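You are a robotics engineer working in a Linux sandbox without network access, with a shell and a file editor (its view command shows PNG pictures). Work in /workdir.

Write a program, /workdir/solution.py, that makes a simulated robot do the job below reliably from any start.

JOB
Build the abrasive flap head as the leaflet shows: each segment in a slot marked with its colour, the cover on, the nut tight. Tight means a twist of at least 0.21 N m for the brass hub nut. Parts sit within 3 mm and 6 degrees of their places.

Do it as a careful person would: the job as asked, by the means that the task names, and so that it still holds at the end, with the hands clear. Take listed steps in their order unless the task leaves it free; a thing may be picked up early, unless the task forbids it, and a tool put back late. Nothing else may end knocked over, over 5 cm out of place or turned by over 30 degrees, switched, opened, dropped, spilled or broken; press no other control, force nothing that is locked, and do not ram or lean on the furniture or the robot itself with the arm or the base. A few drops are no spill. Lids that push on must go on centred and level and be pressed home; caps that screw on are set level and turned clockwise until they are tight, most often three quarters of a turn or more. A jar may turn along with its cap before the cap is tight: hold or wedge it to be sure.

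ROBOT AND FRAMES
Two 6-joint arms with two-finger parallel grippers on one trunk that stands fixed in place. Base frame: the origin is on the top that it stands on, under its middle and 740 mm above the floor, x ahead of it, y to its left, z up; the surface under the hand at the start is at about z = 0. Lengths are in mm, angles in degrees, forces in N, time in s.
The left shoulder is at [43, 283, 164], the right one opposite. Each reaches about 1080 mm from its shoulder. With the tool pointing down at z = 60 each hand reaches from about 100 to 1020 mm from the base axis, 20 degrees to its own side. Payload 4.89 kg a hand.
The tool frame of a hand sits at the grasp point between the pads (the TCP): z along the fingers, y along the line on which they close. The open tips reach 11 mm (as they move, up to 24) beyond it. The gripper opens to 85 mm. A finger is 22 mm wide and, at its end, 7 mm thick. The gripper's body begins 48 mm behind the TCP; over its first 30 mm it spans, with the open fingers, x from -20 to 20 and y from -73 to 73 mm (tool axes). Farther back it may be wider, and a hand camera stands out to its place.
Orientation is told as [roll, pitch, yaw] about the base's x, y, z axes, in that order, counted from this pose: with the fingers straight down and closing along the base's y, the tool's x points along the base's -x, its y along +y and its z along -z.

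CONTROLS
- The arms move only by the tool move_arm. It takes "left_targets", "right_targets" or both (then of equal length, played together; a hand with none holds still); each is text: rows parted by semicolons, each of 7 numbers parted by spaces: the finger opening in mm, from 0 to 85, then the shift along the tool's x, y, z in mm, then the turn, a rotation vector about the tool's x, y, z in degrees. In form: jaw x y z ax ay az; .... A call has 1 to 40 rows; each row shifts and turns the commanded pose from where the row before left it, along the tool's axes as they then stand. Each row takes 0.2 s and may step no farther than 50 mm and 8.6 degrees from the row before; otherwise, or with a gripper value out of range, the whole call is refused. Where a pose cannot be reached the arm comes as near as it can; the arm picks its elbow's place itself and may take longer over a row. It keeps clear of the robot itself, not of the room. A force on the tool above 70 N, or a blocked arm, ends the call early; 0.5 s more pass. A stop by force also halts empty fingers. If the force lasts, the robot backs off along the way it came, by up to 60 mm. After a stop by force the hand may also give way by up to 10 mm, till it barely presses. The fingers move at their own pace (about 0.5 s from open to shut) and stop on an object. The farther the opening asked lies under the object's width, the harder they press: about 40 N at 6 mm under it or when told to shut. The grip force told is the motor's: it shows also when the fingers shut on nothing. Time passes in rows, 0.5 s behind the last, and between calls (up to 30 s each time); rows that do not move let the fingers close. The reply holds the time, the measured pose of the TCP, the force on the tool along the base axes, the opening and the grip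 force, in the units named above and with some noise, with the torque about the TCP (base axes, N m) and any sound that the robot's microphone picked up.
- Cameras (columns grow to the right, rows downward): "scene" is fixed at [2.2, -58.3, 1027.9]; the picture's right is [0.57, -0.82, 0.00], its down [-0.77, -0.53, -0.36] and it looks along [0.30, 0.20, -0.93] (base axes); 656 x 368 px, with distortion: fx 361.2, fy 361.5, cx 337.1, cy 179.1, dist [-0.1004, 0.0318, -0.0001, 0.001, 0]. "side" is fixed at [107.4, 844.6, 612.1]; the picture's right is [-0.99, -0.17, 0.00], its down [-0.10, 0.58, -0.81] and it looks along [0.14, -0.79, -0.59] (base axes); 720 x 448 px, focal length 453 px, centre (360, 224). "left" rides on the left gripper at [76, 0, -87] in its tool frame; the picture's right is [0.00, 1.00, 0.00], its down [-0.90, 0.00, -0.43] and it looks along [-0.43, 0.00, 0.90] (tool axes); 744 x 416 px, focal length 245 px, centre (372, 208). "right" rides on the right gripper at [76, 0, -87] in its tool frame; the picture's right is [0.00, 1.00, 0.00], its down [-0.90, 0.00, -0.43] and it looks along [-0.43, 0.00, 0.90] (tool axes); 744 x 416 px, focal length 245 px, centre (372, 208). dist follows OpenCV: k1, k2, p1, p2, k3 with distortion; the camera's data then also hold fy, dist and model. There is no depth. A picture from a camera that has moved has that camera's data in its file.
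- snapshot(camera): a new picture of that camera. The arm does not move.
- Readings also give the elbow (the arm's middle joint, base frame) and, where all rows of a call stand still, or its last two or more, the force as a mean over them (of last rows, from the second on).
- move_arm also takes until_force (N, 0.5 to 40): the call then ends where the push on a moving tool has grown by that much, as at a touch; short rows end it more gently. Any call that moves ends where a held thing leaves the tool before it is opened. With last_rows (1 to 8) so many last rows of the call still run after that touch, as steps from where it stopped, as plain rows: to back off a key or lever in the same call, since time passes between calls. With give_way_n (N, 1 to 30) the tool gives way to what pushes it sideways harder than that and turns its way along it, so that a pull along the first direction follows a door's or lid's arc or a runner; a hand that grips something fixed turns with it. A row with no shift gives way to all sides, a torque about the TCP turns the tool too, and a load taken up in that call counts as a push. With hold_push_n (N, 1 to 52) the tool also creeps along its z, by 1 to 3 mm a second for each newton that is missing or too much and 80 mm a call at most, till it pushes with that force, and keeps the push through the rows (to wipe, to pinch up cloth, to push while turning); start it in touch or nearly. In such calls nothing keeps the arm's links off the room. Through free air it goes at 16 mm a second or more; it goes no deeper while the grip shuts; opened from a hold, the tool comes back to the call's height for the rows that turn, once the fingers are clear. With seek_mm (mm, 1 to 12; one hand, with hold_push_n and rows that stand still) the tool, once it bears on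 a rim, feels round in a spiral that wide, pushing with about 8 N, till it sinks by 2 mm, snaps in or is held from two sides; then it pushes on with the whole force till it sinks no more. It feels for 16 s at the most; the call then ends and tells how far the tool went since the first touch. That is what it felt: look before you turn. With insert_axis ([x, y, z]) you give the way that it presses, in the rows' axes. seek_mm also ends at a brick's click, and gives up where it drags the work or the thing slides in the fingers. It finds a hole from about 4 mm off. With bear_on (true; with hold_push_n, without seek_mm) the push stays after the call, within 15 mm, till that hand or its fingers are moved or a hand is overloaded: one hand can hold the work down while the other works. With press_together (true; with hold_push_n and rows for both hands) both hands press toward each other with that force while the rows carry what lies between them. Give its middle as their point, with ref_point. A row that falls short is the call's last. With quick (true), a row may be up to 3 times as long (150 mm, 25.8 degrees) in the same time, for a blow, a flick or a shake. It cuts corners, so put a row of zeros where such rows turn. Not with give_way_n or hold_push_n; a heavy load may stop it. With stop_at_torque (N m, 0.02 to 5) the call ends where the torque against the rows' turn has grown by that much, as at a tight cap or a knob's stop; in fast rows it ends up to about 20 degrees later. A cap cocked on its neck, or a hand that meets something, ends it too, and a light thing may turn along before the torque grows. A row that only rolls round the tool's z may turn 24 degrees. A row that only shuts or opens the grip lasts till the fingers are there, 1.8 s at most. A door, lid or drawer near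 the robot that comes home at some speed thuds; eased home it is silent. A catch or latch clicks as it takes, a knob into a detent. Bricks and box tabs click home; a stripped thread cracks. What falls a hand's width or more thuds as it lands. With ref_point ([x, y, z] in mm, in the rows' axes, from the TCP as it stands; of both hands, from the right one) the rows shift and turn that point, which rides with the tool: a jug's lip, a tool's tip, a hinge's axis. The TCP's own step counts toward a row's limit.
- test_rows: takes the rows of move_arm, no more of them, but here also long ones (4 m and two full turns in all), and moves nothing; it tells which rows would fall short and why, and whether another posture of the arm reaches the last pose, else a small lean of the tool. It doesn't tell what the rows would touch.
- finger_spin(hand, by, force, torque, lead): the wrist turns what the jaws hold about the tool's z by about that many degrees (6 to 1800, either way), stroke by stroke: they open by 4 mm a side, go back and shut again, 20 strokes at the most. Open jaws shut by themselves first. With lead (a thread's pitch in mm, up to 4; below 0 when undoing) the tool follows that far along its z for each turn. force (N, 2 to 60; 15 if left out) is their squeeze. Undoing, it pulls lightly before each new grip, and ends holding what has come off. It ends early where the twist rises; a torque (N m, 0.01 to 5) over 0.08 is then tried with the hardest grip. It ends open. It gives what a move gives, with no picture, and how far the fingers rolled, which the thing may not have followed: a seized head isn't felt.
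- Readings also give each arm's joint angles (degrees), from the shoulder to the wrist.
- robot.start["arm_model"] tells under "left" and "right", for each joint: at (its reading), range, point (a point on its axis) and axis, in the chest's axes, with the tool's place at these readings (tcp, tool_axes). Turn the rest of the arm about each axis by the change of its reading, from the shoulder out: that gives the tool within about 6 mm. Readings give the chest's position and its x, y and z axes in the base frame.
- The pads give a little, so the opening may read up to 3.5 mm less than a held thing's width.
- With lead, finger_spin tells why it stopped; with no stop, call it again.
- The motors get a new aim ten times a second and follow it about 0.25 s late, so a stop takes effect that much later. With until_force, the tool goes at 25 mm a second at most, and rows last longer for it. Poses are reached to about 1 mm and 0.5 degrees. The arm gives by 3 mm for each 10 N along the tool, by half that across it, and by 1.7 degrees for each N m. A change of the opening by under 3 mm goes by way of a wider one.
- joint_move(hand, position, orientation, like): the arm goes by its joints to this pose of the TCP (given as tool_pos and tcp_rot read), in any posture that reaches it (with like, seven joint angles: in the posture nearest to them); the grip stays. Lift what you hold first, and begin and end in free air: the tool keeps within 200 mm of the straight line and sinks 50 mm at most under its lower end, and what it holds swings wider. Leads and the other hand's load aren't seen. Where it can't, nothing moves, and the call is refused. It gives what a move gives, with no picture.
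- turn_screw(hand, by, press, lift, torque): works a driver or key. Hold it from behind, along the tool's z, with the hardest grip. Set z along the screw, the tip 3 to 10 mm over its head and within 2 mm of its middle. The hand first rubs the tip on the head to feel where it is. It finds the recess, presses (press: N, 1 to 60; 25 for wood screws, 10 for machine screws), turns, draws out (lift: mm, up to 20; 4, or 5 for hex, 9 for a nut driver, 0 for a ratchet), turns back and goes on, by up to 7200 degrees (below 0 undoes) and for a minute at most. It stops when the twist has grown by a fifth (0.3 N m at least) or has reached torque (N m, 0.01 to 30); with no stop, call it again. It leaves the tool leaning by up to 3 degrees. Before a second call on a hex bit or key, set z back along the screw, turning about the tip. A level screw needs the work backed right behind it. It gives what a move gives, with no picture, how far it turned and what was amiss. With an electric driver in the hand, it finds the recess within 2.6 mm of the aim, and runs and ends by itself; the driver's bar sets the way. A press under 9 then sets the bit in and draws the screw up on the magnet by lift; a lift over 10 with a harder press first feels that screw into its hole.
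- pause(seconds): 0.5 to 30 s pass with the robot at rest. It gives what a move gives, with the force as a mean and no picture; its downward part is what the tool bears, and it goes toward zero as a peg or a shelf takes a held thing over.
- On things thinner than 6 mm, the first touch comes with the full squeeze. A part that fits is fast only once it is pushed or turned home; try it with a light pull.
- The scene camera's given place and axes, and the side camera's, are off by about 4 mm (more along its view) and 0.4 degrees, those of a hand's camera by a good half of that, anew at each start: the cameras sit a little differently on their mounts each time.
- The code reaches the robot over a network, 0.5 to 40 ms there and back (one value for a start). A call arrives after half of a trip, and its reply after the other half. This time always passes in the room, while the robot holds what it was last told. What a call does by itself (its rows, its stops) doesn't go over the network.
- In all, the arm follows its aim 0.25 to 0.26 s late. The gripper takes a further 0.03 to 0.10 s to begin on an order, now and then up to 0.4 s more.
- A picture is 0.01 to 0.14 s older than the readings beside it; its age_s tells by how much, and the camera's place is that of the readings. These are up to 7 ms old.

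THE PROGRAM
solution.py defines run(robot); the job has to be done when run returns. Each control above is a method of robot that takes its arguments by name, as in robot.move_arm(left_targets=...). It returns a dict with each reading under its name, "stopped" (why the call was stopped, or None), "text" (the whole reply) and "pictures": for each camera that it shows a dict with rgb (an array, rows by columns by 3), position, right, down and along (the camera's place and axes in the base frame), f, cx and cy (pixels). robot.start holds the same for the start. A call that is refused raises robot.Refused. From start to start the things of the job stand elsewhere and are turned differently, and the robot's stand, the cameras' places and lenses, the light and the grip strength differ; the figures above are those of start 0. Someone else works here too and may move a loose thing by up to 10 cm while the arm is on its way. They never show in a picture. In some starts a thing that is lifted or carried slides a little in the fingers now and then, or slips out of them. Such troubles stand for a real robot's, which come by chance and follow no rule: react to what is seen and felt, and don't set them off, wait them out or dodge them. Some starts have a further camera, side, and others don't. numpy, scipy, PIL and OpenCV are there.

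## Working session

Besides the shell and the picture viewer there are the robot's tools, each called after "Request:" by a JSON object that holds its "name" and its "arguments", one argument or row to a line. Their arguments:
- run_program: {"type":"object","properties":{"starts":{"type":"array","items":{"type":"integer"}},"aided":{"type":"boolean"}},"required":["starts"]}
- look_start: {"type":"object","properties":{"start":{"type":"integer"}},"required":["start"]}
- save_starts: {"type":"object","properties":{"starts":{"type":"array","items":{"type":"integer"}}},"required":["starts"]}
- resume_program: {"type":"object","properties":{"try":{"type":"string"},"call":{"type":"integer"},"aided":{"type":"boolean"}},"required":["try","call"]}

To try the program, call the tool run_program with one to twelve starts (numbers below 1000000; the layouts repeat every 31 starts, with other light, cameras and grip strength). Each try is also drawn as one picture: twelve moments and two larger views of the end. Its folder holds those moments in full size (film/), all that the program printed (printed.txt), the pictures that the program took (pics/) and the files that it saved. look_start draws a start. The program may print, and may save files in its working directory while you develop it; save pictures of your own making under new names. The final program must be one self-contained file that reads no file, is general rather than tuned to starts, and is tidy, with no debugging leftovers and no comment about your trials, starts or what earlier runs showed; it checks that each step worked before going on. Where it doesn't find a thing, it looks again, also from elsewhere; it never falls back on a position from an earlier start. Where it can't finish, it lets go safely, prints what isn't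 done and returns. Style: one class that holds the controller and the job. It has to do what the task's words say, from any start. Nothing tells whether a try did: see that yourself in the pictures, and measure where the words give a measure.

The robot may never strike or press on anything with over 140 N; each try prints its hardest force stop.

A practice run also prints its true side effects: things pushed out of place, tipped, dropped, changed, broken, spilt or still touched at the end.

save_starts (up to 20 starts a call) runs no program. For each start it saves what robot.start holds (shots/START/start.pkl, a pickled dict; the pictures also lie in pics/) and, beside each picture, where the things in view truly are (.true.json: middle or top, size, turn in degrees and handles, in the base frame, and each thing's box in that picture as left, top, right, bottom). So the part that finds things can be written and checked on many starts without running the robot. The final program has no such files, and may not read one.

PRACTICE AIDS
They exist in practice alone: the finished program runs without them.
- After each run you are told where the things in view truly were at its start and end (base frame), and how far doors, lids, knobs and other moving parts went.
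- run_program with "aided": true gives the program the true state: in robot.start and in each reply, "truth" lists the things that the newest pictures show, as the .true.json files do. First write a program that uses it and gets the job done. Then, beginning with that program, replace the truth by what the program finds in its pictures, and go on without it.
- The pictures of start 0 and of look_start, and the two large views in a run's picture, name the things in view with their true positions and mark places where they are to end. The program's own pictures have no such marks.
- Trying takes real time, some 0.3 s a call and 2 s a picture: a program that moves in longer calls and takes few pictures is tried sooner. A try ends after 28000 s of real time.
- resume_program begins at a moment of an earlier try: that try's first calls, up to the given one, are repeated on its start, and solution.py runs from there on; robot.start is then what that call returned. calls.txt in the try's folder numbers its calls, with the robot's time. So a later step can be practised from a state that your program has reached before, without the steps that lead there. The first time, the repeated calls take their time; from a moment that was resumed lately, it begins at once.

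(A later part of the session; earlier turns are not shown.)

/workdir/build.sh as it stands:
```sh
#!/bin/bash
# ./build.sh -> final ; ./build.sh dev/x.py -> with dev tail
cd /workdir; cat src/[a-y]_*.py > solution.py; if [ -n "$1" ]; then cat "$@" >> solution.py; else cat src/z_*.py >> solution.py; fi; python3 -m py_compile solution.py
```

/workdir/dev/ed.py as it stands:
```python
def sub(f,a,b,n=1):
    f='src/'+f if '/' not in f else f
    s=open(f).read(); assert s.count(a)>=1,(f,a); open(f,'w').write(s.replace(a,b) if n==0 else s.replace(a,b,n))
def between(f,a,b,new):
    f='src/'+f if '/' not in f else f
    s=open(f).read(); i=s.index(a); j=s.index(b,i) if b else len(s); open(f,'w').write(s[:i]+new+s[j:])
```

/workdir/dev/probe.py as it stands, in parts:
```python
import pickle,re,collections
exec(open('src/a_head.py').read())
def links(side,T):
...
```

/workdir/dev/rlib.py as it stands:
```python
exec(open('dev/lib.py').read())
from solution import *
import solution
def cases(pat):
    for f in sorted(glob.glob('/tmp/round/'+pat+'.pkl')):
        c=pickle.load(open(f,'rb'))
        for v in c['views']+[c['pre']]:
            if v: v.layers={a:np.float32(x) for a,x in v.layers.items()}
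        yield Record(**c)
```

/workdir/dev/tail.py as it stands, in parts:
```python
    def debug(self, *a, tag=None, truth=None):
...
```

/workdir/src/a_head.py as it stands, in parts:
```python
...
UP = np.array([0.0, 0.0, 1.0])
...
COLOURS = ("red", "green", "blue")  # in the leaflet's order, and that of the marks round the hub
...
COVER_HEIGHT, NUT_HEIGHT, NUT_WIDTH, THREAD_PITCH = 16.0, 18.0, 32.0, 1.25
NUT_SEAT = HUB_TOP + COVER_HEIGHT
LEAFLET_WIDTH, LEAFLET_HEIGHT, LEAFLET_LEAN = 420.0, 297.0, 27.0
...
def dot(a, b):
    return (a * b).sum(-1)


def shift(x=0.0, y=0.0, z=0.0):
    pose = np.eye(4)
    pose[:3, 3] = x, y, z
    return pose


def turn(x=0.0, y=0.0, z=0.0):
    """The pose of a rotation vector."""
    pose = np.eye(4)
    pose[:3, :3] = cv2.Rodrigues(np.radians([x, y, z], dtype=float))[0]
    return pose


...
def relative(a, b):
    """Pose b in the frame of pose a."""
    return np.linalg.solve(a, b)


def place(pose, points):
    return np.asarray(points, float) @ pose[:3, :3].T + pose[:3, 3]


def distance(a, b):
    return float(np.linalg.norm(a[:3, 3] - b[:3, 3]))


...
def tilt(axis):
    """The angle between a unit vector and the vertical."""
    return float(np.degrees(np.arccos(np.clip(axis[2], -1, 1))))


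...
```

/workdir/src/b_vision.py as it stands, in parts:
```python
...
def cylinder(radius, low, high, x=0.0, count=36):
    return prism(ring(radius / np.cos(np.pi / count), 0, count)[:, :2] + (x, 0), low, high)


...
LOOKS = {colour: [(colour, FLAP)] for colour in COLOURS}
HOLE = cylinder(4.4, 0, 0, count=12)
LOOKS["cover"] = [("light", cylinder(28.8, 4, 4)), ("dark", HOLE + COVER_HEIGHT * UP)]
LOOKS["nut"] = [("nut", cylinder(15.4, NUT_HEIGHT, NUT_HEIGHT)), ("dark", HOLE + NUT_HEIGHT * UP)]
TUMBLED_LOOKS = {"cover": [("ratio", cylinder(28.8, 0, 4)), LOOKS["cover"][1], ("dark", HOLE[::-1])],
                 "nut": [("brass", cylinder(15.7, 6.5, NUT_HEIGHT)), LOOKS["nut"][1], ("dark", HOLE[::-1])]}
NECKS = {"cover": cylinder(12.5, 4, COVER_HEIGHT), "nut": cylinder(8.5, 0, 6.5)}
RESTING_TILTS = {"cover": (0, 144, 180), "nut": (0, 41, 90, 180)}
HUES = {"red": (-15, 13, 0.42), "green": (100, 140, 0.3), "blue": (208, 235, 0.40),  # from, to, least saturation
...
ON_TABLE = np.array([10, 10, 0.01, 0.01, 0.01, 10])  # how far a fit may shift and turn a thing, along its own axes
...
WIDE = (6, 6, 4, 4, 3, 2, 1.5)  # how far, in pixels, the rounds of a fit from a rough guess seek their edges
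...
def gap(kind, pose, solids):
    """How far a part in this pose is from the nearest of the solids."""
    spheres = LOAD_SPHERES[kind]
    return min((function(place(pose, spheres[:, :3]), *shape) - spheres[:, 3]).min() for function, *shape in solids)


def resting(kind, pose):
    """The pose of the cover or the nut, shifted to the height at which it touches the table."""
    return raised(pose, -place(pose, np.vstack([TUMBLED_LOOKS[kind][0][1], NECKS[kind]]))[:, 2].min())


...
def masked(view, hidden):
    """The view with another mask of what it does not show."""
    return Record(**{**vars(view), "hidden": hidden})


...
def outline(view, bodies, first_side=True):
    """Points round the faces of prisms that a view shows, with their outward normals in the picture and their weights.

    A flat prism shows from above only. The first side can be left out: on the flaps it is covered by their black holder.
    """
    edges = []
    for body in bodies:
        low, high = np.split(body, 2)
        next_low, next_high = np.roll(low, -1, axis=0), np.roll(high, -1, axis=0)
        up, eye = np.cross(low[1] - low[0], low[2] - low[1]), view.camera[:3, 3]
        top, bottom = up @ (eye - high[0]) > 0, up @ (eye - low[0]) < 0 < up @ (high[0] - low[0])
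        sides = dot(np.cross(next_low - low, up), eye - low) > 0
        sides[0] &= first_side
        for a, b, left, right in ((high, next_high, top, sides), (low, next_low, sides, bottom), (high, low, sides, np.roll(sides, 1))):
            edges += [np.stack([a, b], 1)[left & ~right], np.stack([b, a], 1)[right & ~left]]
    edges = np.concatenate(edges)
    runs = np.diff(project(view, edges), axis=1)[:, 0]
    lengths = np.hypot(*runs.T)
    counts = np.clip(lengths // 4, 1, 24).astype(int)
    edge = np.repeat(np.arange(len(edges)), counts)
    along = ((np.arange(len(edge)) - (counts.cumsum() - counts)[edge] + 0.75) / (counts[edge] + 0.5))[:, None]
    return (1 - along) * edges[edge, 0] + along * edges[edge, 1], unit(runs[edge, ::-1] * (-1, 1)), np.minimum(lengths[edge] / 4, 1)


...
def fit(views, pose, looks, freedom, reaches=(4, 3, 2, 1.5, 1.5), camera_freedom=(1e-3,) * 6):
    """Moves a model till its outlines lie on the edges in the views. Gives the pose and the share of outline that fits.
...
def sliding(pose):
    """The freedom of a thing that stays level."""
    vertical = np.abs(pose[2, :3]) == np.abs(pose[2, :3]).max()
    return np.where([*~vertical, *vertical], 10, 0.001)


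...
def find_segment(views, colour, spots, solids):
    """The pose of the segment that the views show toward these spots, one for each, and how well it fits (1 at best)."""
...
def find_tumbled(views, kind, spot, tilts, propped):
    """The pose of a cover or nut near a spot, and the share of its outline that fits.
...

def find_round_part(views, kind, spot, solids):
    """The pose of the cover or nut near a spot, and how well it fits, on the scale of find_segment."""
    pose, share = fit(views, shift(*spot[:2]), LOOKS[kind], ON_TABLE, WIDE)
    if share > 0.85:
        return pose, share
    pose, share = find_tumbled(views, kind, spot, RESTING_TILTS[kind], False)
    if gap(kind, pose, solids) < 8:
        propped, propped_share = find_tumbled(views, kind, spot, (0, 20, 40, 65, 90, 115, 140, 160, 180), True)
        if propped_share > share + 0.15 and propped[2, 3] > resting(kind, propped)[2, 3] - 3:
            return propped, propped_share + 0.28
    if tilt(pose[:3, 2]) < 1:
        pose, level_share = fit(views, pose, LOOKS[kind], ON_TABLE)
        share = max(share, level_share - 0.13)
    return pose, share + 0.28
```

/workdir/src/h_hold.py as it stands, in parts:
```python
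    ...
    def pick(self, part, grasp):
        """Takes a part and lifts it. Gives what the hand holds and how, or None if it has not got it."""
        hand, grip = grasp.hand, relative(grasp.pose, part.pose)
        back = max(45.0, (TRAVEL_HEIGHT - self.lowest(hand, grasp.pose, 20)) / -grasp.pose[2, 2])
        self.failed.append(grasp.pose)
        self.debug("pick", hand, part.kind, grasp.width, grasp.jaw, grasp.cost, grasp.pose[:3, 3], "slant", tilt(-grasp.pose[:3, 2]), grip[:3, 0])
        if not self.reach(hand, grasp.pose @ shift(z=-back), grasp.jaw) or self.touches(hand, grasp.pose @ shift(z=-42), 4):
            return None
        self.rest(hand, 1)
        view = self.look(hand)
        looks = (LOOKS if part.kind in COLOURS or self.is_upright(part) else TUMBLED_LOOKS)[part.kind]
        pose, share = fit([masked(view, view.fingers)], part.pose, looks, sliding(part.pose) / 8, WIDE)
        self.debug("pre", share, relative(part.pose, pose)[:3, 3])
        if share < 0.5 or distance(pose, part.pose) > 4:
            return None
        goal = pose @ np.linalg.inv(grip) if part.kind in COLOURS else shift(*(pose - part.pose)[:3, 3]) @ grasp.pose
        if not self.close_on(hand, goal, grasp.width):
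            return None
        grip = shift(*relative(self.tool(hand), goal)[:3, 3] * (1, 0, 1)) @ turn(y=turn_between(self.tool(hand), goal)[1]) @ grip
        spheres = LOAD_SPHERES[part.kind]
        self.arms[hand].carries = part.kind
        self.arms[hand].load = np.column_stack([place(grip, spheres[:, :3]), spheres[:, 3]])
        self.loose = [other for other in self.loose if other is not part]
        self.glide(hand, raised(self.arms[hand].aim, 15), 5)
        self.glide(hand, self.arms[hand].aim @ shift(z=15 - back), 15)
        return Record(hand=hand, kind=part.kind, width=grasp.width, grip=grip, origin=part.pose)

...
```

View /workdir/v_x.png

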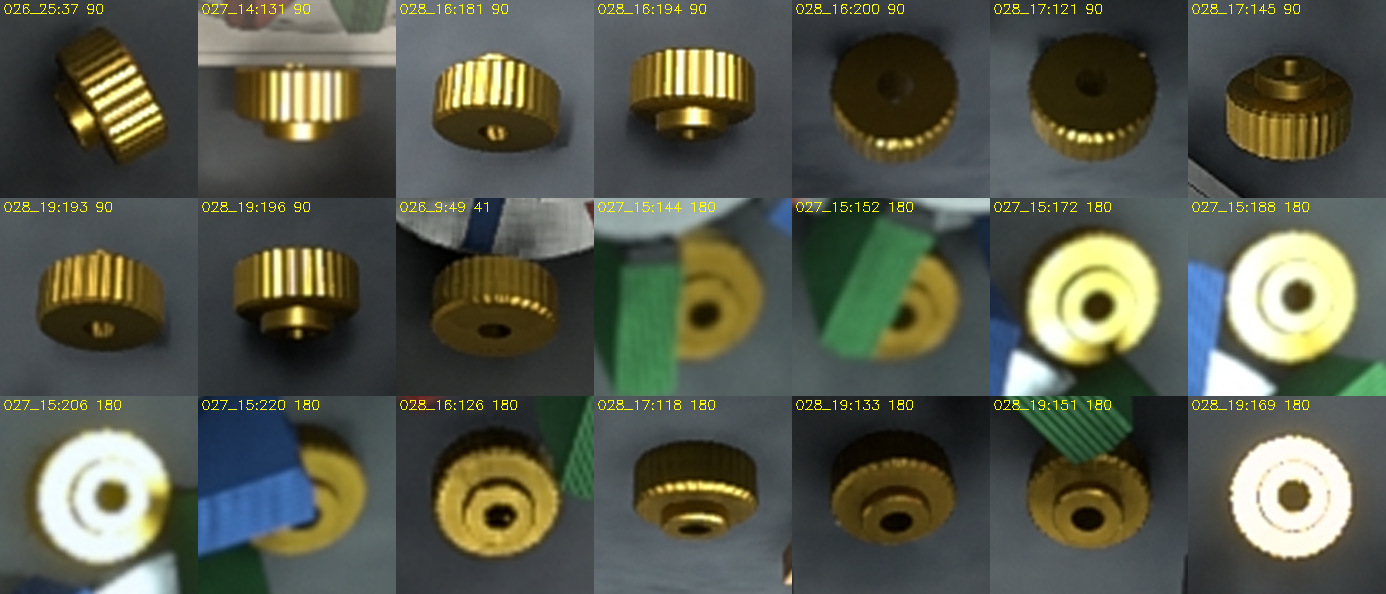

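```bash
cd /workdir && cat > /tmp/a.py <<'EOF'
exec(open('dev/rlib.py').read())
FL={'nut':[("nut", cylinder(15.4, 12, 12)),LOOKS['nut'][1]],'cover':[("light", cylinder(28.8, 16, 16)),LOOKS['cover'][1]]}
for c in cases(sys.argv[1]):
    k=c.kind;t=c.truth;spot=np.array(t['centre'])+(3,-3,0)
    err=lambda p:np.linalg.norm(place(p,(0,0,t['size'][2]/2))-t['centre'])
    p0,s0=fit(c.views,shift(*spot[:2]),LOOKS[k],ON_TABLE,WIDE);p1,s1=fit(c.views,shift(*spot[:2]),FL[k],ON_TABLE,WIDE)
    o='%-11s t%-3d z%-2d off%-3d up %.2f fl %.2f'%(c.name,t['tilt'],t['centre'][2],c.off,s0,s1)
    if s0>0.85 and t['tilt']==0 and s0>s1+.1: continue
    p,s=find_tumbled(c.views,k,spot,RESTING_TILTS[k],False);g=gap(k,p,c.solids)
    o+=' | rest t%-3d %.2f e%.0f gap%.0f'%(tilt(p[:3,2]),s,err(p),g)
    if g<8:
        p,s=find_tumbled(c.views,k,spot,(0, 20, 40, 65, 90, 115, 140, 160, 180),True)
        o+=' | prop t%-3d %.2f e%.0f gap%.0f'%(tilt(p[:3,2]),s,err(p),gap(k,p,c.solids))
    print(o)
EOF
export OMP_NUM_THREADS=1; (python3 /tmp/a.py 'nut*' > /tmp/n.txt & python3 /tmp/a.py 'cover*' > /tmp/c.txt; wait); cat /tmp/n.txt /tmp/c.txt
```

```text
023_18:18   t0   z9  off86  up 0.76 fl 0.47 | rest t0   0.81 e1 gap34
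023_18:24   t0   z9  off87  up 0.76 fl 0.48 | rest t0   0.78 e1 gap34
023_18:42   t0   z9  off89  up 0.80 fl 0.47 | rest t0   0.81 e1 gap34
023_18:44   t0   z9  off89  up 0.80 fl 0.48 | rest t0   0.80 e1 gap35
023_18:46   t0   z9  off87  up 0.78 fl 0.49 | rest t0   0.83 e1 gap35
023_18:52   t0   z9  off105 up 0.87 fl 0.80 | rest t0   0.84 e1 gap47
023_18:72   t0   z9  off102 up 0.82 fl 0.50 | rest t0   0.79 e1 gap50
023_20:14   t0   z9  off75  up 0.75 fl 0.29 | rest t0   0.62 e1 gap1 | prop t6   0.61 e2 gap1
026_25:37   t90  z16 off20  up 0.17 fl 0.27 | rest t90  0.40 e1 gap36
026_5:54    t0   z9  off21  up 0.83 fl 0.41 | rest t179 0.35 e3 gap50
026_9:49    t41  z13 off23  up 0.32 fl 0.36 | rest t40  0.70 e1 gap-2 | prop t39  0.71 e1 gap-2
027_14:131  t90  z16 off10  up 0.38 fl 0.54 | rest t40  0.45 e4 gap-7 | prop t103 0.58 e2 gap0
027_14:153  t0   z9  off19  up 0.80 fl 0.44 | rest t0   0.70 e0 gap43
027_14:162  t0   z9  off14  up 0.83 fl 0.48 | rest t0   0.78 e1 gap19
027_15:116  t0   z9  off70  up 0.75 fl 0.49 | rest t0   0.75 e0 gap33
027_15:144  t180 z9  off56  up 0.45 fl 0.73 | rest t41  0.28 e6 gap-4 | prop t164 0.42 e3 gap-7
027_15:146  t180 z9  off56  up 0.44 fl 0.74 | rest t40  0.34 e6 gap-2 | prop t152 0.36 e7 gap-2
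027_15:148  t180 z9  off57  up 0.41 fl 0.69 | rest t179 0.45 e1 gap3 | prop t156 0.37 e6 gap3
027_15:150  t180 z9  off56  up 0.42 fl 0.71 | rest t179 0.43 e1 gap-1 | prop t178 0.50 e2 gap-2
027_15:152  t180 z9  off52  up 0.35 fl 0.62 | rest t179 0.36 e1 gap0 | prop t164 0.36 e4 gap-1
027_15:154  t180 z9  off19  up 0.28 fl 0.73 | rest t41  0.41 e4 gap-1 | prop t152 0.40 e7 gap-2
027_15:156  t180 z9  off20  up 0.43 fl 0.65 | rest t40  0.38 e4 gap-1 | prop t160 0.44 e5 gap-2
027_15:170  t180 z9  off19  up 0.47 fl 0.84 | rest t0   0.48 e1 gap-1 | prop t166 0.59 e4 gap-1
027_15:172  t180 z9  off22  up 0.35 fl 0.88 | rest t0   0.50 e1 gap-1 | prop t146 0.62 e4 gap0
027_15:174  t180 z9  off19  up 0.46 fl 0.85 | rest t0   0.52 e1 gap-1 | prop t11  0.64 e2 gap-1
027_15:184  t180 z9  off19  up 0.27 fl 0.64 | rest t179 0.41 e1 gap-2 | prop t94  0.25 e6 gap-4
027_15:186  t180 z9  off21  up 0.50 fl 0.72 | rest t0   0.57 e1 gap-1 | prop t15  0.57 e2 gap-2
027_15:188  t180 z9  off17  up 0.41 fl 0.98 | rest t90  0.14 e14 gap-7 | prop t42  0.34 e10 gap0
027_15:194  t180 z9  off28  up 0.20 fl 0.52 | rest t179 0.37 e0 gap-1 | prop t179 0.38 e1 gap-2
027_15:196  t180 z9  off27  up 0.31 fl 0.74 | rest t0   0.41 e1 gap-1 | prop t159 0.52 e5 gap-1
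027_15:198  t180 z9  off20  up 0.45 fl 0.89 | rest t40  0.32 e4 gap-3 | prop t62  0.34 e14 gap-2
027_15:206  t180 z9  off20  up 0.37 fl 0.91 | rest t89  0.14 e12 gap-3 | prop t148 0.17 e36 gap0
027_15:208  t180 z9  off29  up 0.43 fl 0.93 | rest t40  0.46 e4 gap0 | prop t151 0.63 e3 gap0
027_15:210  t180 z9  off21  up 0.28 fl 0.98 | rest t179 0.55 e0 gap-2 | prop t176 0.71 e3 gap-1
027_15:218  t180 z9  off25  up 0.31 fl 0.62 | rest t179 0.38 e1 gap-1 | prop t166 0.43 e3 gap-2
027_15:220  t180 z9  off15  up 0.43 fl 0.75 | rest t179 0.47 e1 gap-2 | prop t174 0.54 e2 gap-3
027_15:222  t180 z9  off18  up 0.47 fl 0.83 | rest t0   0.61 e1 gap-1 | prop t146 0.72 e5 gap1
028_16:122  t180 z9  off93  up 0.50 fl 0.93 | rest t179 0.59 e1 gap11
028_16:124  t180 z9  off92  up 0.52 fl 0.91 | rest t179 0.60 e1 gap10
028_16:126  t180 z9  off78  up 0.51 fl 0.90 | rest t179 0.53 e2 gap11
028_16:128  t180 z9  off24  up 0.44 fl 0.97 | rest t0   0.57 e1 gap9
028_16:181  t90  z16 off21  up 0.20 fl 0.39 | rest t89  0.47 e0 gap86
028_16:194  t90  z16 off21  up 0.33 fl 0.30 | rest t90  0.54 e0 gap84
028_16:197  t180 z9  off20  up 0.31 fl 0.89 | rest t0   0.46 e1 gap98
028_16:200  t90  z16 off14  up 0.24 fl 0.32 | rest t89  0.52 e1 gap90
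028_16:222  t180 z9  off20  up 0.30 fl 0.99 | rest t179 0.54 e1 gap83
028_16:50   t0   z9  off90  up 0.81 fl 0.45 | rest t0   0.77 e1 gap37
028_17:118  t180 z9  off16  up 0.34 fl 0.95 | rest t179 0.58 e1 gap20
028_17:121  t90  z16 off8   up 0.23 fl 0.33 | rest t90  0.47 e0 gap97
028_17:145  t90  z16 off21  up 0.23 fl 0.34 | rest t89  0.61 e1 gap26
028_19:127  t180 z9  off87  up 0.55 fl 0.96 | rest t0   0.57 e3 gap18
028_19:129  t180 z9  off88  up 0.57 fl 0.97 | rest t0   0.59 e2 gap23
028_19:131  t180 z9  off85  up 0.37 fl 0.97 | rest t179 0.57 e1 gap27
028_19:133  t180 z9  off15  up 0.36 fl 0.99 | rest t179 0.53 e1 gap23
028_19:136  t180 z9  off21  up 0.50 fl 0.93 | rest t179 0.53 e1 gap23
028_19:139  t180 z9  off24  up 0.29 fl 0.99 | rest t179 0.53 e1 gap23
028_19:148  t180 z9  off19  up 0.33 fl 0.97 | rest t179 0.55 e1 gap23
028_19:151  t180 z9  off23  up 0.36 fl 0.95 | rest t0   0.60 e1 gap22
028_19:154  t180 z9  off22  up 0.50 fl 0.98 | rest t0   0.51 e1 gap21
028_19:163  t180 z9  off22  up 0.33 fl 0.96 | rest t0   0.50 e0 gap22
028_19:166  t180 z9  off24  up 0.39 fl 0.98 | rest t0   0.52 e1 gap22
028_19:169  t180 z9  off17  up 0.37 fl 0.95 | rest t179 0.51 e1 gap83
028_19:180  t180 z9  off17  up 0.48 fl 0.96 | rest t179 0.54 e1 gap83
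028_19:183  t180 z9  off21  up 0.35 fl 0.98 | rest t0   0.50 e1 gap84
028_19:186  t180 z9  off22  up 0.38 fl 0.99 | rest t0   0.49 e1 gap84
028_19:193  t90  z15 off24  up 0.20 fl 0.31 | rest t90  0.43 e1 gap85
028_19:196  t90  z15 off14  up 0.29 fl 0.27 | rest t90  0.49 e1 gap86
028_19:232  t0   z9  off59  up 0.75 fl 0.39 | rest t40  0.42 e4 gap6 | prop t164 0.41 e9 gap4
028_19:236  t0   z9  off59  up 0.76 fl 0.40 | rest t40  0.43 e4 gap1 | prop t164 0.39 e10 gap-2
026_25:23   t180 z8  off19  up 0.24 fl 0.98 | rest t179 0.80 e1 gap1 | prop t178 0.82 e1 gap1
026_5:63    t14  z14 off8   up 0.39 fl 0.36 | rest t179 0.39 e6 gap-12 | prop t13  0.86 e1 gap-14
026_5:65    t14  z14 off6   up 0.39 fl 0.28 | rest t179 0.35 e6 gap-12 | prop t13  0.83 e1 gap-15
027_13:117  t66  z29 off33  up 0.07 fl 0.10 | rest t144 0.23 e26 gap-12 | prop t66  0.58 e1 gap-1
027_13:121  t66  z29 off29  up 0.11 fl 0.13 | rest t144 0.17 e21 gap-8 | prop t68  0.48 e2 gap-2
027_13:166  t66  z29 off40  up 0.08 fl 0.14 | rest t144 0.16 e21 gap-9 | prop t66  0.64 e1 gap-1
027_13:178  t2   z57 off57  up 0.12 fl 0.10 | rest t144 0.24 e45 gap-21 | prop t2   0.81 e0 gap-3
027_13:83   t2   z58 off22  up 0.16 fl 0.12 | rest t143 0.26 e51 gap-17 | prop t12  0.35 e6 gap-2
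027_13:85   t2   z58 off20  up 0.18 fl 0.17 | rest t143 0.23 e49 gap-16 | prop t1   0.75 e1 gap-3
027_13:97   t66  z29 off89  up 0.12 fl 0.09 | rest t144 0.19 e23 gap-10 | prop t65  0.52 e1 gap-3
027_14:99   t166 z11 off22  up 0.28 fl 0.30 | rest t179 0.28 e3 gap-8 | prop t164 0.75 e1 gap-5
027_15:129  t2   z57 off31  up 0.10 fl 0.13 | rest t144 0.16 e56 gap-5 | prop t2   0.77 e1 gap-1
027_15:131  t2   z57 off19  up 0.12 fl 0.18 | rest t144 0.20 e43 gap-10 | prop t3   0.69 e1 gap-1
027_8:105   t2   z57 off46  up 0.14 fl 0.13 | rest t144 0.17 e44 gap-11 | prop t174 0.68 e10 gap-5
027_8:107   t2   z57 off20  up 0.17 fl 0.20 | rest t179 0.21 e54 gap-18 | prop t1   0.67 e1 gap-2
027_8:83    t2   z57 off29  up 0.14 fl 0.10 | rest t143 0.29 e47 gap-10 | prop t175 0.66 e11 gap-5
027_8:85    t2   z57 off21  up 0.14 fl 0.17 | rest t143 0.15 e48 gap-11 | prop t5   0.65 e1 gap-2
027_8:94    t2   z57 off46  up 0.17 fl 0.12 | rest t144 0.15 e53 gap-10 | prop t175 0.64 e11 gap-6
027_8:96    t2   z57 off22  up 0.18 fl 0.15 | rest t143 0.26 e44 gap-12 | prop t2   0.75 e1 gap-2
028_16:103  t180 z8  off22  up 0.18 fl 0.99 | rest t179 0.74 e0 gap79
028_16:106  t180 z8  off18  up 0.08 fl 0.99 | rest t179 0.79 e0 gap79
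028_16:88   t180 z8  off23  up 0.28 fl 0.99 | rest t179 0.81 e0 gap26
028_16:91   t180 z8  off19  up 0.11 fl 0.98 | rest t179 0.72 e0 gap25
028_16:94   t180 z8  off19  up 0.11 fl 0.99 | rest t179 0.78 e0 gap79
028_19:111  t144 z14 off20  up 0.15 fl 0.13 | rest t143 0.78 e0 gap4 | prop t143 0.78 e1 gap4
028_23:119  t42  z25 off77  up 0.16 fl 0.23 | rest t144 0.30 e12 gap2 | prop t148 0.41 e10 gap-1
028_23:121  t42  z25 off77  up 0.24 fl 0.22 | rest t144 0.27 e12 gap3 | prop t42  0.63 e1 gap0
028_23:123  t42  z25 off107 up 0.19 fl 0.22 | rest t144 0.22 e12 gap-2 | prop t42  0.75 e1 gap-0
028_23:125  t42  z25 off33  up 0.30 fl 0.23 | rest t143 0.47 e14 gap-6 | prop t42  0.79 e1 gap1
028_23:155  t0   z58 off32  up 0.27 fl 0.24 | rest t143 0.28 e44 gap-31 | prop t12  0.44 e7 gap-18
028_23:163  t0   z58 off20  up 0.17 fl 0.24 | rest t179 0.22 e55 gap-18 | prop t1   0.45 e2 gap-5
028_23:171  t0   z58 off22  up 0.27 fl 0.21 | rest t144 0.29 e49 gap-30 | prop t1   0.53 e2 gap-5
028_23:181  t0   z58 off23  up 0.26 fl 0.24 | rest t144 0.23 e45 gap-16 | prop t131 0.38 e35 gap-21
028_23:193  t0   z58 off23  up 0.36 fl 0.28 | rest t144 0.31 e51 gap-28 | prop t7   0.44 e3 gap-7
028_23:201  t0   z58 off18  up 0.19 fl 0.21 | rest t143 0.30 e46 gap-16 | prop t135 0.32 e34 gap-21
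028_23:211  t0   z58 off16  up 0.29 fl 0.27 | rest t143 0.33 e53 gap-21 | prop t0   0.61 e1 gap-7
028_23:217  t0   z58 off9   up 0.26 fl 0.22 | rest t143 0.24 e53 gap-22 | prop t10  0.45 e7 gap-3
028_23:91   t180 z8  off18  up 0.27 fl 0.97 | rest t179 0.81 e0 gap-1 | prop t178 0.86 e1 gap-1
028_23:94   t180 z8  off19  up 0.16 fl 0.99 | rest t179 0.73 e1 gap72
028_23:97   t180 z8  off18  up 0.05 fl 0.99 | rest t179 0.75 e1 gap72
```

```bash
cd /workdir && python3 - <<'EOF'
exec(open('dev/ed.py').read())
between('b_vision.py','HOLE = cylinder','NECKS =','''HOLE = cylinder(4.4, 0, 0, count=12)
HOLES = {kind: [("dark", HOLE + height * UP), ("dark", HOLE[::-1])] for kind, height in HEIGHTS.items()}
LOOKS["cover"] = [("light", cylinder(28.8, 4, 4)), ("light", cylinder(28.8, 0, 0)[::-1])] + HOLES["cover"]
LOOKS["nut"] = [("nut", cylinder(15.4, NUT_HEIGHT, NUT_HEIGHT)), ("nut", cylinder(15.4, 6, 6)[::-1])] + HOLES["nut"]
TUMBLED_LOOKS = {"cover": [("ratio", cylinder(28.8, 0, 4))] + HOLES["cover"],
                 "nut": [("brass", cylinder(15.7, 6.5, NUT_HEIGHT))] + HOLES["nut"]}
''')
sub('b_vision.py','RESTING_TILTS = {"cover": (0, 144, 180), "nut": (0, 41, 90, 180)}','RESTING_TILTS = {"cover": (144,), "nut": (41, 90)}  # at which they stay on the open table, other than level')
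sub('a_head.py','NUT_SEAT =','HEIGHTS = {"cover": COVER_HEIGHT, "nut": NUT_HEIGHT}\nNUT_SEAT =')
between('b_vision.py','def find_round_part',None,'''def find_round_part(views, kind, spot, solids):
    """The pose of the cover or nut near a spot, and how well it fits, on the scale of find_segment."""
    levels = [shift(*spot[:2]), shift(*spot[:2], HEIGHTS[kind]) @ turn(y=180)]
    pose, share = max((fit(views, level, LOOKS[kind], ON_TABLE, WIDE) for level in levels), key=lambda trial: trial[1])
    if share > 0.62:
        return pose, share + 0.2
    pose, share = find_tumbled(views, kind, spot, RESTING_TILTS[kind], False)
    if gap(kind, pose, solids) < 8:
        propped, propped_share = find_tumbled(views, kind, spot, (0, 20, 40, 65, 90, 115, 140, 160, 180), True)
        if propped_share > share + 0.1 and propped[2, 3] > resting(kind, propped)[2, 3] - 3:
            pose, share = propped, propped_share
    return pose, share + {"cover": 0.28, "nut": 0.39}[kind]

''')
between('h_hold.py','        looks = (LOOKS if','        goal = pose @','''        tumbled = part.kind not in COLOURS and abs(part.pose[2, 2]) < 0.98
        looks = (TUMBLED_LOOKS if tumbled else LOOKS)[part.kind]
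        pose, share = fit([masked(view, view.fingers)], part.pose, looks, sliding(part.pose) / 8, WIDE)
        self.debug("pre", share, relative(part.pose, pose)[:3, 3])
        if share < (0.3 if tumbled else 0.5) or distance(pose, part.pose) > 4:
            return None
''')
EOF
./build.sh dev/tail.py; cat > /tmp/a.py <<'EOF'
exec(open('dev/rlib.py').read())
n=0
for c in cases(sys.argv[1]):
    k=c.kind;t=c.truth;spot=np.array(t['centre'])+(3,-3,0)
    err=lambda p:np.linalg.norm(place(p,(0,0,t['size'][2]/2))-t['centre'])
    p,q=find_round_part(c.views,k,spot,c.solids)
    o='%-11s t%-3d z%-2d off%-3d | t%d q%.2f e%.1f'%(c.name,t['tilt'],t['centre'][2],c.off,tilt(p[:3,2]),q,err(p))
    bad=q<=0.78 or err(p)>2 or abs(tilt(p[:3,2])-t['tilt'])>5
    if c.pre and c.off<40:
        tum=abs(p[2,2])<0.98
        P,s=fit([masked(c.pre,c.pre.fingers)],p,(TUMBLED_LOOKS if tum else LOOKS)[k],sliding(p)/8,WIDE);o+=' pre %.2f %.1f'%(s,distance(P,p));bad|=s<(0.35 if tum else 0.6)
    if bad: print(o)
    else: n+=1
print(n,'good')
EOF
export OMP_NUM_THREADS=1; (python3 /tmp/a.py 'nut*' > /tmp/n.txt & python3 /tmp/a.py 'cover*' > /tmp/c.txt; wait); cat /tmp/n.txt /tmp/c.txt
```

```text
023_12:14   t0   z9  off101 | t89 q0.89 e10.6
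023_12:20   t0   z9  off97  | t40 q0.79 e3.8
023_12:26   t0   z9  off76  | t90 q0.74 e10.0
023_12:86   t0   z9  off18  | t41 q1.00 e3.8 pre 0.50 0.6
023_18:18   t0   z9  off86  | t41 q0.91 e4.0
023_18:24   t0   z9  off87  | t41 q0.89 e4.0
023_18:36   t0   z9  off108 | t41 q0.91 e3.8
023_18:42   t0   z9  off89  | t41 q0.90 e4.1
023_18:44   t0   z9  off89  | t41 q0.98 e3.9
023_18:46   t0   z9  off87  | t41 q0.90 e3.9
023_18:52   t0   z9  off105 | t41 q1.04 e3.8
023_18:62   t0   z9  off104 | t41 q1.06 e3.9
023_18:72   t0   z9  off102 | t90 q0.81 e10.0
023_18:86   t0   z9  off21  | t40 q0.81 e3.9 pre 0.47 0.2
023_18:89   t0   z9  off19  | t41 q1.00 e3.7 pre 0.50 1.1
023_20:14   t0   z9  off75  | t6 q1.00 e1.6
023_20:90   t0   z9  off23  | t40 q0.87 e3.9 pre 0.35 3.4
023_21:89   t0   z9  off21  | t40 q1.02 e3.7 pre 0.57 1.0
023_22:95   t0   z9  off21  | t40 q0.95 e3.9 pre 0.52 1.2
023_26:102  t0   z9  off17  | t40 q1.05 e3.7 pre 0.53 1.1
023_26:99   t0   z9  off23  | t40 q0.88 e4.1 pre 0.52 0.2
026_10:40   t0   z9  off19  | t41 q1.05 e3.9 pre 0.33 3.4
026_25:29   t0   z9  off21  | t41 q1.01 e3.9 pre 0.56 0.8
026_25:37   t90  z16 off20  | t90 q0.78 e1.0
026_5:54    t0   z9  off21  | t41 q0.76 e3.7 pre 0.42 0.9
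026_9:40    t0   z9  off21  | t40 q0.85 e3.7 pre 0.32 3.1
027_14:108  t0   z9  off18  | t41 q1.00 e4.2 pre 0.60 1.0
027_14:131  t90  z16 off10  | t103 q0.96 e0.9 pre 0.35 2.2
027_14:134  t0   z9  off16  | t41 q1.03 e3.8 pre 0.58 1.0
027_14:153  t0   z9  off19  | t41 q0.84 e3.8 pre 0.40 0.7
027_14:162  t0   z9  off14  | t41 q0.91 e3.8 pre 0.49 1.0
027_14:50   t0   z9  off82  | t41 q0.95 e4.0
027_15:116  t0   z9  off70  | t90 q0.81 e10.2
027_15:137  t0   z9  off22  | t40 q1.02 e4.1 pre 0.38 0.9
027_15:144  t180 z9  off56  | t164 q0.81 e2.8
027_15:146  t180 z9  off56  | t40 q0.73 e5.8
027_15:148  t180 z9  off57  | t40 q0.67 e4.5
027_15:152  t180 z9  off52  | t90 q0.72 e6.8
027_15:154  t180 z9  off19  | t41 q0.80 e3.8
027_15:156  t180 z9  off20  | t40 q0.78 e3.6
027_15:170  t180 z9  off19  | t166 q0.99 e3.7
027_15:172  t180 z9  off22  | t40 q0.82 e3.7
027_15:174  t180 z9  off19  | t11 q1.03 e1.7
027_15:184  t180 z9  off19  | t90 q0.56 e7.4
027_15:186  t180 z9  off21  | t40 q0.80 e3.5
027_15:188  t180 z9  off17  | t42 q0.73 e10.2
027_15:194  t180 z9  off28  | t179 q0.77 e1.0
027_15:196  t180 z9  off27  | t159 q0.91 e5.5
027_15:198  t180 z9  off20  | t40 q0.71 e3.6
027_15:206  t180 z9  off20  | t89 q0.53 e12.1
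027_15:208  t180 z9  off29  | t40 q0.85 e3.7
027_15:210  t180 z9  off21  | t41 q0.90 e3.9
027_15:218  t180 z9  off25  | t166 q0.82 e2.8
027_15:220  t180 z9  off15  | t174 q0.93 e1.5
027_15:222  t180 z9  off18  | t146 q1.11 e4.9 pre 0.31 1.8
027_8:113   t0   z9  off18  | t40 q0.99 e3.7 pre 0.32 2.8
028_16:115  t0   z9  off22  | t41 q0.96 e3.9 pre 0.48 0.8
028_16:122  t180 z9  off93  | t40 q0.86 e4.7
028_16:124  t180 z9  off92  | t11 q1.08 e1.7
028_16:126  t180 z9  off78  | t89 q0.80 e6.9
028_16:128  t180 z9  off24  | t40 q0.87 e3.6 pre 0.47 1.6
028_16:197  t180 z9  off20  | t41 q0.94 e3.8 pre 0.58 2.1
028_16:209  t0   z9  off20  | t41 q1.01 e3.7 pre 0.56 1.0
028_16:222  t180 z9  off20  | t40 q0.94 e3.8 pre 0.48 2.4
028_16:50   t0   z9  off90  | t40 q0.88 e3.8
028_17:109  t0   z9  off19  | t41 q0.98 e3.8 pre 0.47 0.5
028_17:118  t180 z9  off16  | t179 q0.82 e0.4 pre 0.32 0.2
028_17:124  t0   z9  off22  | t41 q0.78 e3.6 pre 0.50 0.8
028_17:148  t0   z9  off23  | t41 q0.98 e3.7 pre 0.58 0.7
028_17:161  t0   z9  off19  | t41 q0.99 e3.8 pre 0.61 1.1
028_17:20   t0   z9  off80  | t90 q0.84 e10.0
028_17:92   t0   z9  off59  | t41 q0.88 e3.6
028_19:120  t0   z9  off21  | t40 q1.00 e4.1 pre 0.57 0.5
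028_19:127  t180 z9  off87  | t40 q0.92 e4.5
028_19:129  t180 z9  off88  | t40 q0.95 e4.5
028_19:131  t180 z9  off85  | t40 q0.90 e5.1
028_19:133  t180 z9  off15  | t41 q0.89 e3.8 pre 0.30 2.7
028_19:136  t180 z9  off21  | t40 q0.92 e3.7 pre 0.18 2.9
028_19:139  t180 z9  off24  | t41 q0.91 e3.7 pre 0.11 1.1
028_19:148  t180 z9  off19  | t40 q0.88 e3.6 pre 0.20 5.9
028_19:14   t0   z9  off103 | t41 q1.00 e3.7
028_19:151  t180 z9  off23  | t41 q0.85 e3.6 pre 0.18 7.0
028_19:154  t180 z9  off22  | t41 q0.85 e3.6 pre 0.40 4.0
028_19:163  t180 z9  off22  | t40 q0.91 e3.5 pre 0.21 6.0
028_19:166  t180 z9  off24  | t40 q0.86 e3.6 pre 0.58 1.5
028_19:169  t180 z9  off17  | t41 q0.89 e3.7 pre 0.28 2.2
028_19:180  t180 z9  off17  | t41 q0.94 e3.7 pre 0.39 5.4
028_19:183  t180 z9  off21  | t41 q0.88 e3.7 pre 0.25 2.1
028_19:186  t180 z9  off22  | t41 q0.88 e3.8 pre 0.41 3.2
028_19:205  t0   z9  off96  | t90 q0.81 e9.7
028_19:207  t0   z9  off21  | t40 q0.97 e3.9 pre 0.60 1.1
028_19:228  t0   z9  off62  | t40 q0.81 e4.0
028_19:230  t0   z9  off61  | t40 q0.79 e4.2
028_19:232  t0   z9  off59  | t40 q0.81 e3.7
028_19:234  t0   z9  off19  | t40 q0.87 e4.0
028_19:236  t0   z9  off59  | t40 q0.82 e3.7
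028_23:142  t0   z9  off22  | t40 q0.99 e3.6 pre 0.40 0.4
028_23:151  t0   z9  off20  | t40 q1.00 e3.8 pre 0.41 1.9
22 good
023_12:62   t0   z8  off52  | t143 q0.44 e6.4
023_12:80   t0   z8  off20  | t143 q0.51 e5.9 pre 0.24 3.3
023_20:66   t0   z8  off99  | t144 q0.47 e6.0
023_20:72   t0   z8  off94  | t144 q0.53 e6.6
023_21:83   t0   z8  off20  | t0 q0.90 e0.6 pre 0.60 0.2
023_26:87   t0   z8  off69  | t143 q0.46 e6.6
023_26:93   t0   z8  off21  | t0 q0.86 e0.6 pre 0.58 0.2
026_10:14   t0   z8  off24  | t0 q0.83 e0.4 pre 0.59 0.1
026_5:14    t0   z8  off16  | t0 q0.89 e0.4 pre 0.50 0.2
026_5:30    t0   z8  off19  | t0 q0.88 e0.2 pre 0.57 0.1
026_9:14    t0   z8  off22  | t0 q0.86 e0.4 pre 0.59 0.3
027_13:121  t66  z29 off29  | t68 q0.77 e1.9
027_13:76   t0   z8  off19  | t0 q0.87 e0.5 pre 0.60 0.3
027_13:83   t2   z58 off22  | t143 q0.54 e50.5
027_13:85   t2   z58 off20  | t1 q1.03 e1.0 pre 0.59 0.4
027_14:68   t0   z8  off16  | t0 q0.85 e0.3 pre 0.50 0.3
027_15:129  t2   z57 off31  | t174 q0.93 e10.8
027_15:14   t0   z8  off84  | t144 q0.40 e9.1
027_8:105   t2   z57 off46  | t174 q0.96 e10.4
027_8:26    t0   z8  off73  | t143 q0.64 e5.9
027_8:83    t2   z57 off29  | t175 q0.95 e11.0
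027_8:85    t2   z57 off21  | t5 q0.93 e1.4 pre 0.38 0.7
027_8:94    t2   z57 off46  | t175 q0.92 e11.2
028_16:103  t180 z8  off22  | t179 q0.83 e0.3 pre 0.52 0.1
028_16:106  t180 z8  off18  | t179 q0.82 e0.1 pre 0.54 0.1
028_16:88   t180 z8  off23  | t179 q0.87 e0.1 pre 0.47 1.0
028_16:91   t180 z8  off19  | t179 q0.83 e0.4 pre 0.52 0.3
028_16:94   t180 z8  off19  | t179 q0.84 e0.3 pre 0.49 0.0
028_23:119  t42  z25 off77  | t144 q0.58 e12.3
028_23:155  t0   z58 off32  | t12 q0.72 e6.9
028_23:163  t0   z58 off20  | t1 q0.73 e1.9
028_23:181  t0   z58 off23  | t131 q0.66 e34.7
028_23:193  t0   z58 off23  | t7 q0.72 e2.7
028_23:201  t0   z58 off18  | t143 q0.58 e45.5
028_23:217  t0   z58 off9   | t10 q0.73 e7.2
028_23:91   t180 z8  off18  | t179 q0.85 e0.5 pre 0.55 0.4
028_23:94   t180 z8  off19  | t179 q0.82 e0.5 pre 0.45 0.1
028_23:97   t180 z8  off18  | t179 q0.82 e0.5 pre 0.57 0.2
51 good
```

```bash
cd /workdir && python3 - <<'EOF'
exec(open('dev/ed.py').read())
sub('b_vision.py','''        top, bottom = up @ (eye - high[0]) > 0, up @ (eye - low[0]) < 0 < up @ (high[0] - low[0])
        sides = dot(np.cross(next_low - low, up), eye - low) > 0
''','''        thick = up @ (high[0] - low[0]) > 0
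        top, bottom = up @ (eye - high[0]) > 0, (up @ (eye - low[0]) < 0) & thick
        sides = (dot(np.cross(next_low - low, up), eye - low) > 0) & (top | thick)
''')
EOF
./build.sh dev/tail.py; export OMP_NUM_THREADS=1; (python3 /tmp/a.py 'nut*' > /tmp/n.txt & python3 /tmp/a.py 'cover*' > /tmp/c.txt; wait); tail -n 40 /tmp/n.txt /tmp/c.txt
```

```text
==> /tmp/n.txt <==
027_14:131  t90  z16 off10  | t41 q0.92 e3.9 pre 0.19 2.8
027_15:152  t180 z9  off52  | t165 q0.78 e3.5
027_15:218  t180 z9  off25  | t165 q0.86 e2.8
028_17:118  t180 z9  off16  | t179 q1.15 e0.4 pre 0.59 0.4
116 good

==> /tmp/c.txt <==
027_8:105   t2   z57 off46  | t174 q1.07 e10.4
027_8:83    t2   z57 off29  | t175 q1.02 e10.8
027_8:94    t2   z57 off46  | t175 q1.02 e11.2
028_23:119  t42  z25 off77  | t144 q0.55 e12.2
028_23:155  t0   z58 off32  | t10 q0.72 e4.9
028_23:181  t0   z58 off23  | t144 q0.55 e45.2
028_23:193  t0   z58 off23  | t144 q0.64 e51.3
028_23:217  t0   z58 off9   | t11 q0.88 e6.9
81 good
```

```bash
cd /workdir && cat > /tmp/b.py <<'EOF'
exec(open('dev/rlib.py').read())
rng=np.random.default_rng(0);T=[];F=[]
for i,c in enumerate(cases(sys.argv[1])):
    k=c.kind;t=c.truth;spot=np.array(t['centre'])+(3,-3,0)
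    if t['tilt']%180:
        p,q=find_round_part(c.views,k,spot,c.solids);T.append(round(q,2))
    elif i%2:
        spot=spot+place(turn(z=rng.uniform(0,360)),(80,0,0))
        p,q=find_round_part(c.views,k,spot,c.solids);F.append(round(q,2))
print(k,'true',sorted(T),'\nfalse',sorted(F)[-20:])
EOF
export OMP_NUM_THREADS=1; (python3 /tmp/b.py 'nut*' > /tmp/n.txt & python3 /tmp/b.py 'cover*' > /tmp/c.txt; wait); cat /tmp/n.txt /tmp/c.txt
```

```text
nut true [0.79, 0.84, 0.87, 0.91, 0.92, 0.94, 0.95, 1.0, 1.03, 1.21] 
false [0.45, 0.45, 0.46, 0.46, 0.47, 0.47, 0.49, 0.49, 0.49, 0.5, 0.57, 0.59, 0.59, 0.61, 0.62, 0.68, 0.74, 0.74, 0.75, 0.86]
cover true [0.55, 0.89, 0.9, 0.95, 0.96, 0.98, 1.02, 1.02, 1.06, 1.06, 1.06, 1.07, 1.08, 1.11, 1.14, 1.14, 1.14, 1.14, 1.18, 1.18, 1.19, 1.22, 1.24] 
false [0.34, 0.34, 0.35, 0.35, 0.37, 0.38, 0.38, 0.39, 0.4, 0.42, 0.43, 0.44, 0.44, 0.46, 0.47, 0.54, 0.59, 0.78, 0.87, 0.92]
```

```bash
cd /workdir && python3 - <<'EOF'
exec(open('dev/ed.py').read())
sub('b_vision.py','share + {"cover": 0.28, "nut": 0.39}[kind]','share + (0.38 if kind == "nut" else 0.2)')
EOF
./build.sh dev/tail.py; rm -rf src_v4; cp -r src src_v4; cat dev/sum.py; cat dev/nut.sh dev/show.sh
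```

```text
# summary of runs: python3 dev/sum.py 016
import sys,glob,re
for d in sorted(glob.glob(f'runs/{sys.argv[1]}_*'),key=lambda d:int(d.split('start')[1])):
    L=[l.rstrip() for l in open(d+'/printed.txt') if l.strip() and not l.startswith('   pic')]
    W=[l.split() for l in L];o=[]
    for l,w in zip(L,W):
        if len(w)<2: o.append(l);continue
        if w[1]=='STEP' and w[-1]!='0' or 'straight' in l: o.append(f"{w[0]}:{w[4]}{'!' if 'straight' in l else ''}#{w[-1]}")
        elif w[1] in('lost','make','move','slipped'): o.append(f"{w[0]}:{w[1].upper()}")
        elif w[1]=='put': o.append('put%s'%('L' if float(w[-1])>45 else ''))
        elif w[1]=='lower' and '[0.0, 0.0, 0.0]' not in l[:32]: o.append('+')
        elif w[0]=='!!' and 'thud' not in l and (' so far' not in l or 'limit' in l or 'blocked' in l): o.append('!!'+' '.join(w[3:])[:110]+';')
        elif w[0] in('Stopped:','Not','The','CRASH') or 'Error' in w[0]: o.append(l[:90])
    print(d[5:],' '.join(o)[:900])
#!/bin/bash
for d in runs/$1_*; do echo "== $d"; grep -E " (stroke|steady) " $d/printed.txt | grep -v "0.13} [0-9.]* False" | sed "s/{'hold_push_n': 5, 'stop_at_torque'//; s/{'stop_at_torque'//; s/ stroke ://" | tr -d '[],' | awk '$2=="steady"{printf "%s | ", $0; next} {printf "%s %s %s dz%s other%s nut%s hub%s | ", $2,$3,$4,$7,$17,$18,$19} END{print ""}'; done
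#!/bin/bash
# dev/show.sh run t0 t1 [all]
awk -v a=$2 -v b=$3 -v all=$4 '{ if ($1 ~ /^[0-9]+$/) t=$1; if (t>=a && t<=b && NF && (all || ($2!="slot" && $1!="pic"))) print }' runs/$1/printed.txt | grep -vE "None ..(stops|hardest)" | cut -c1-${W:-150}
```

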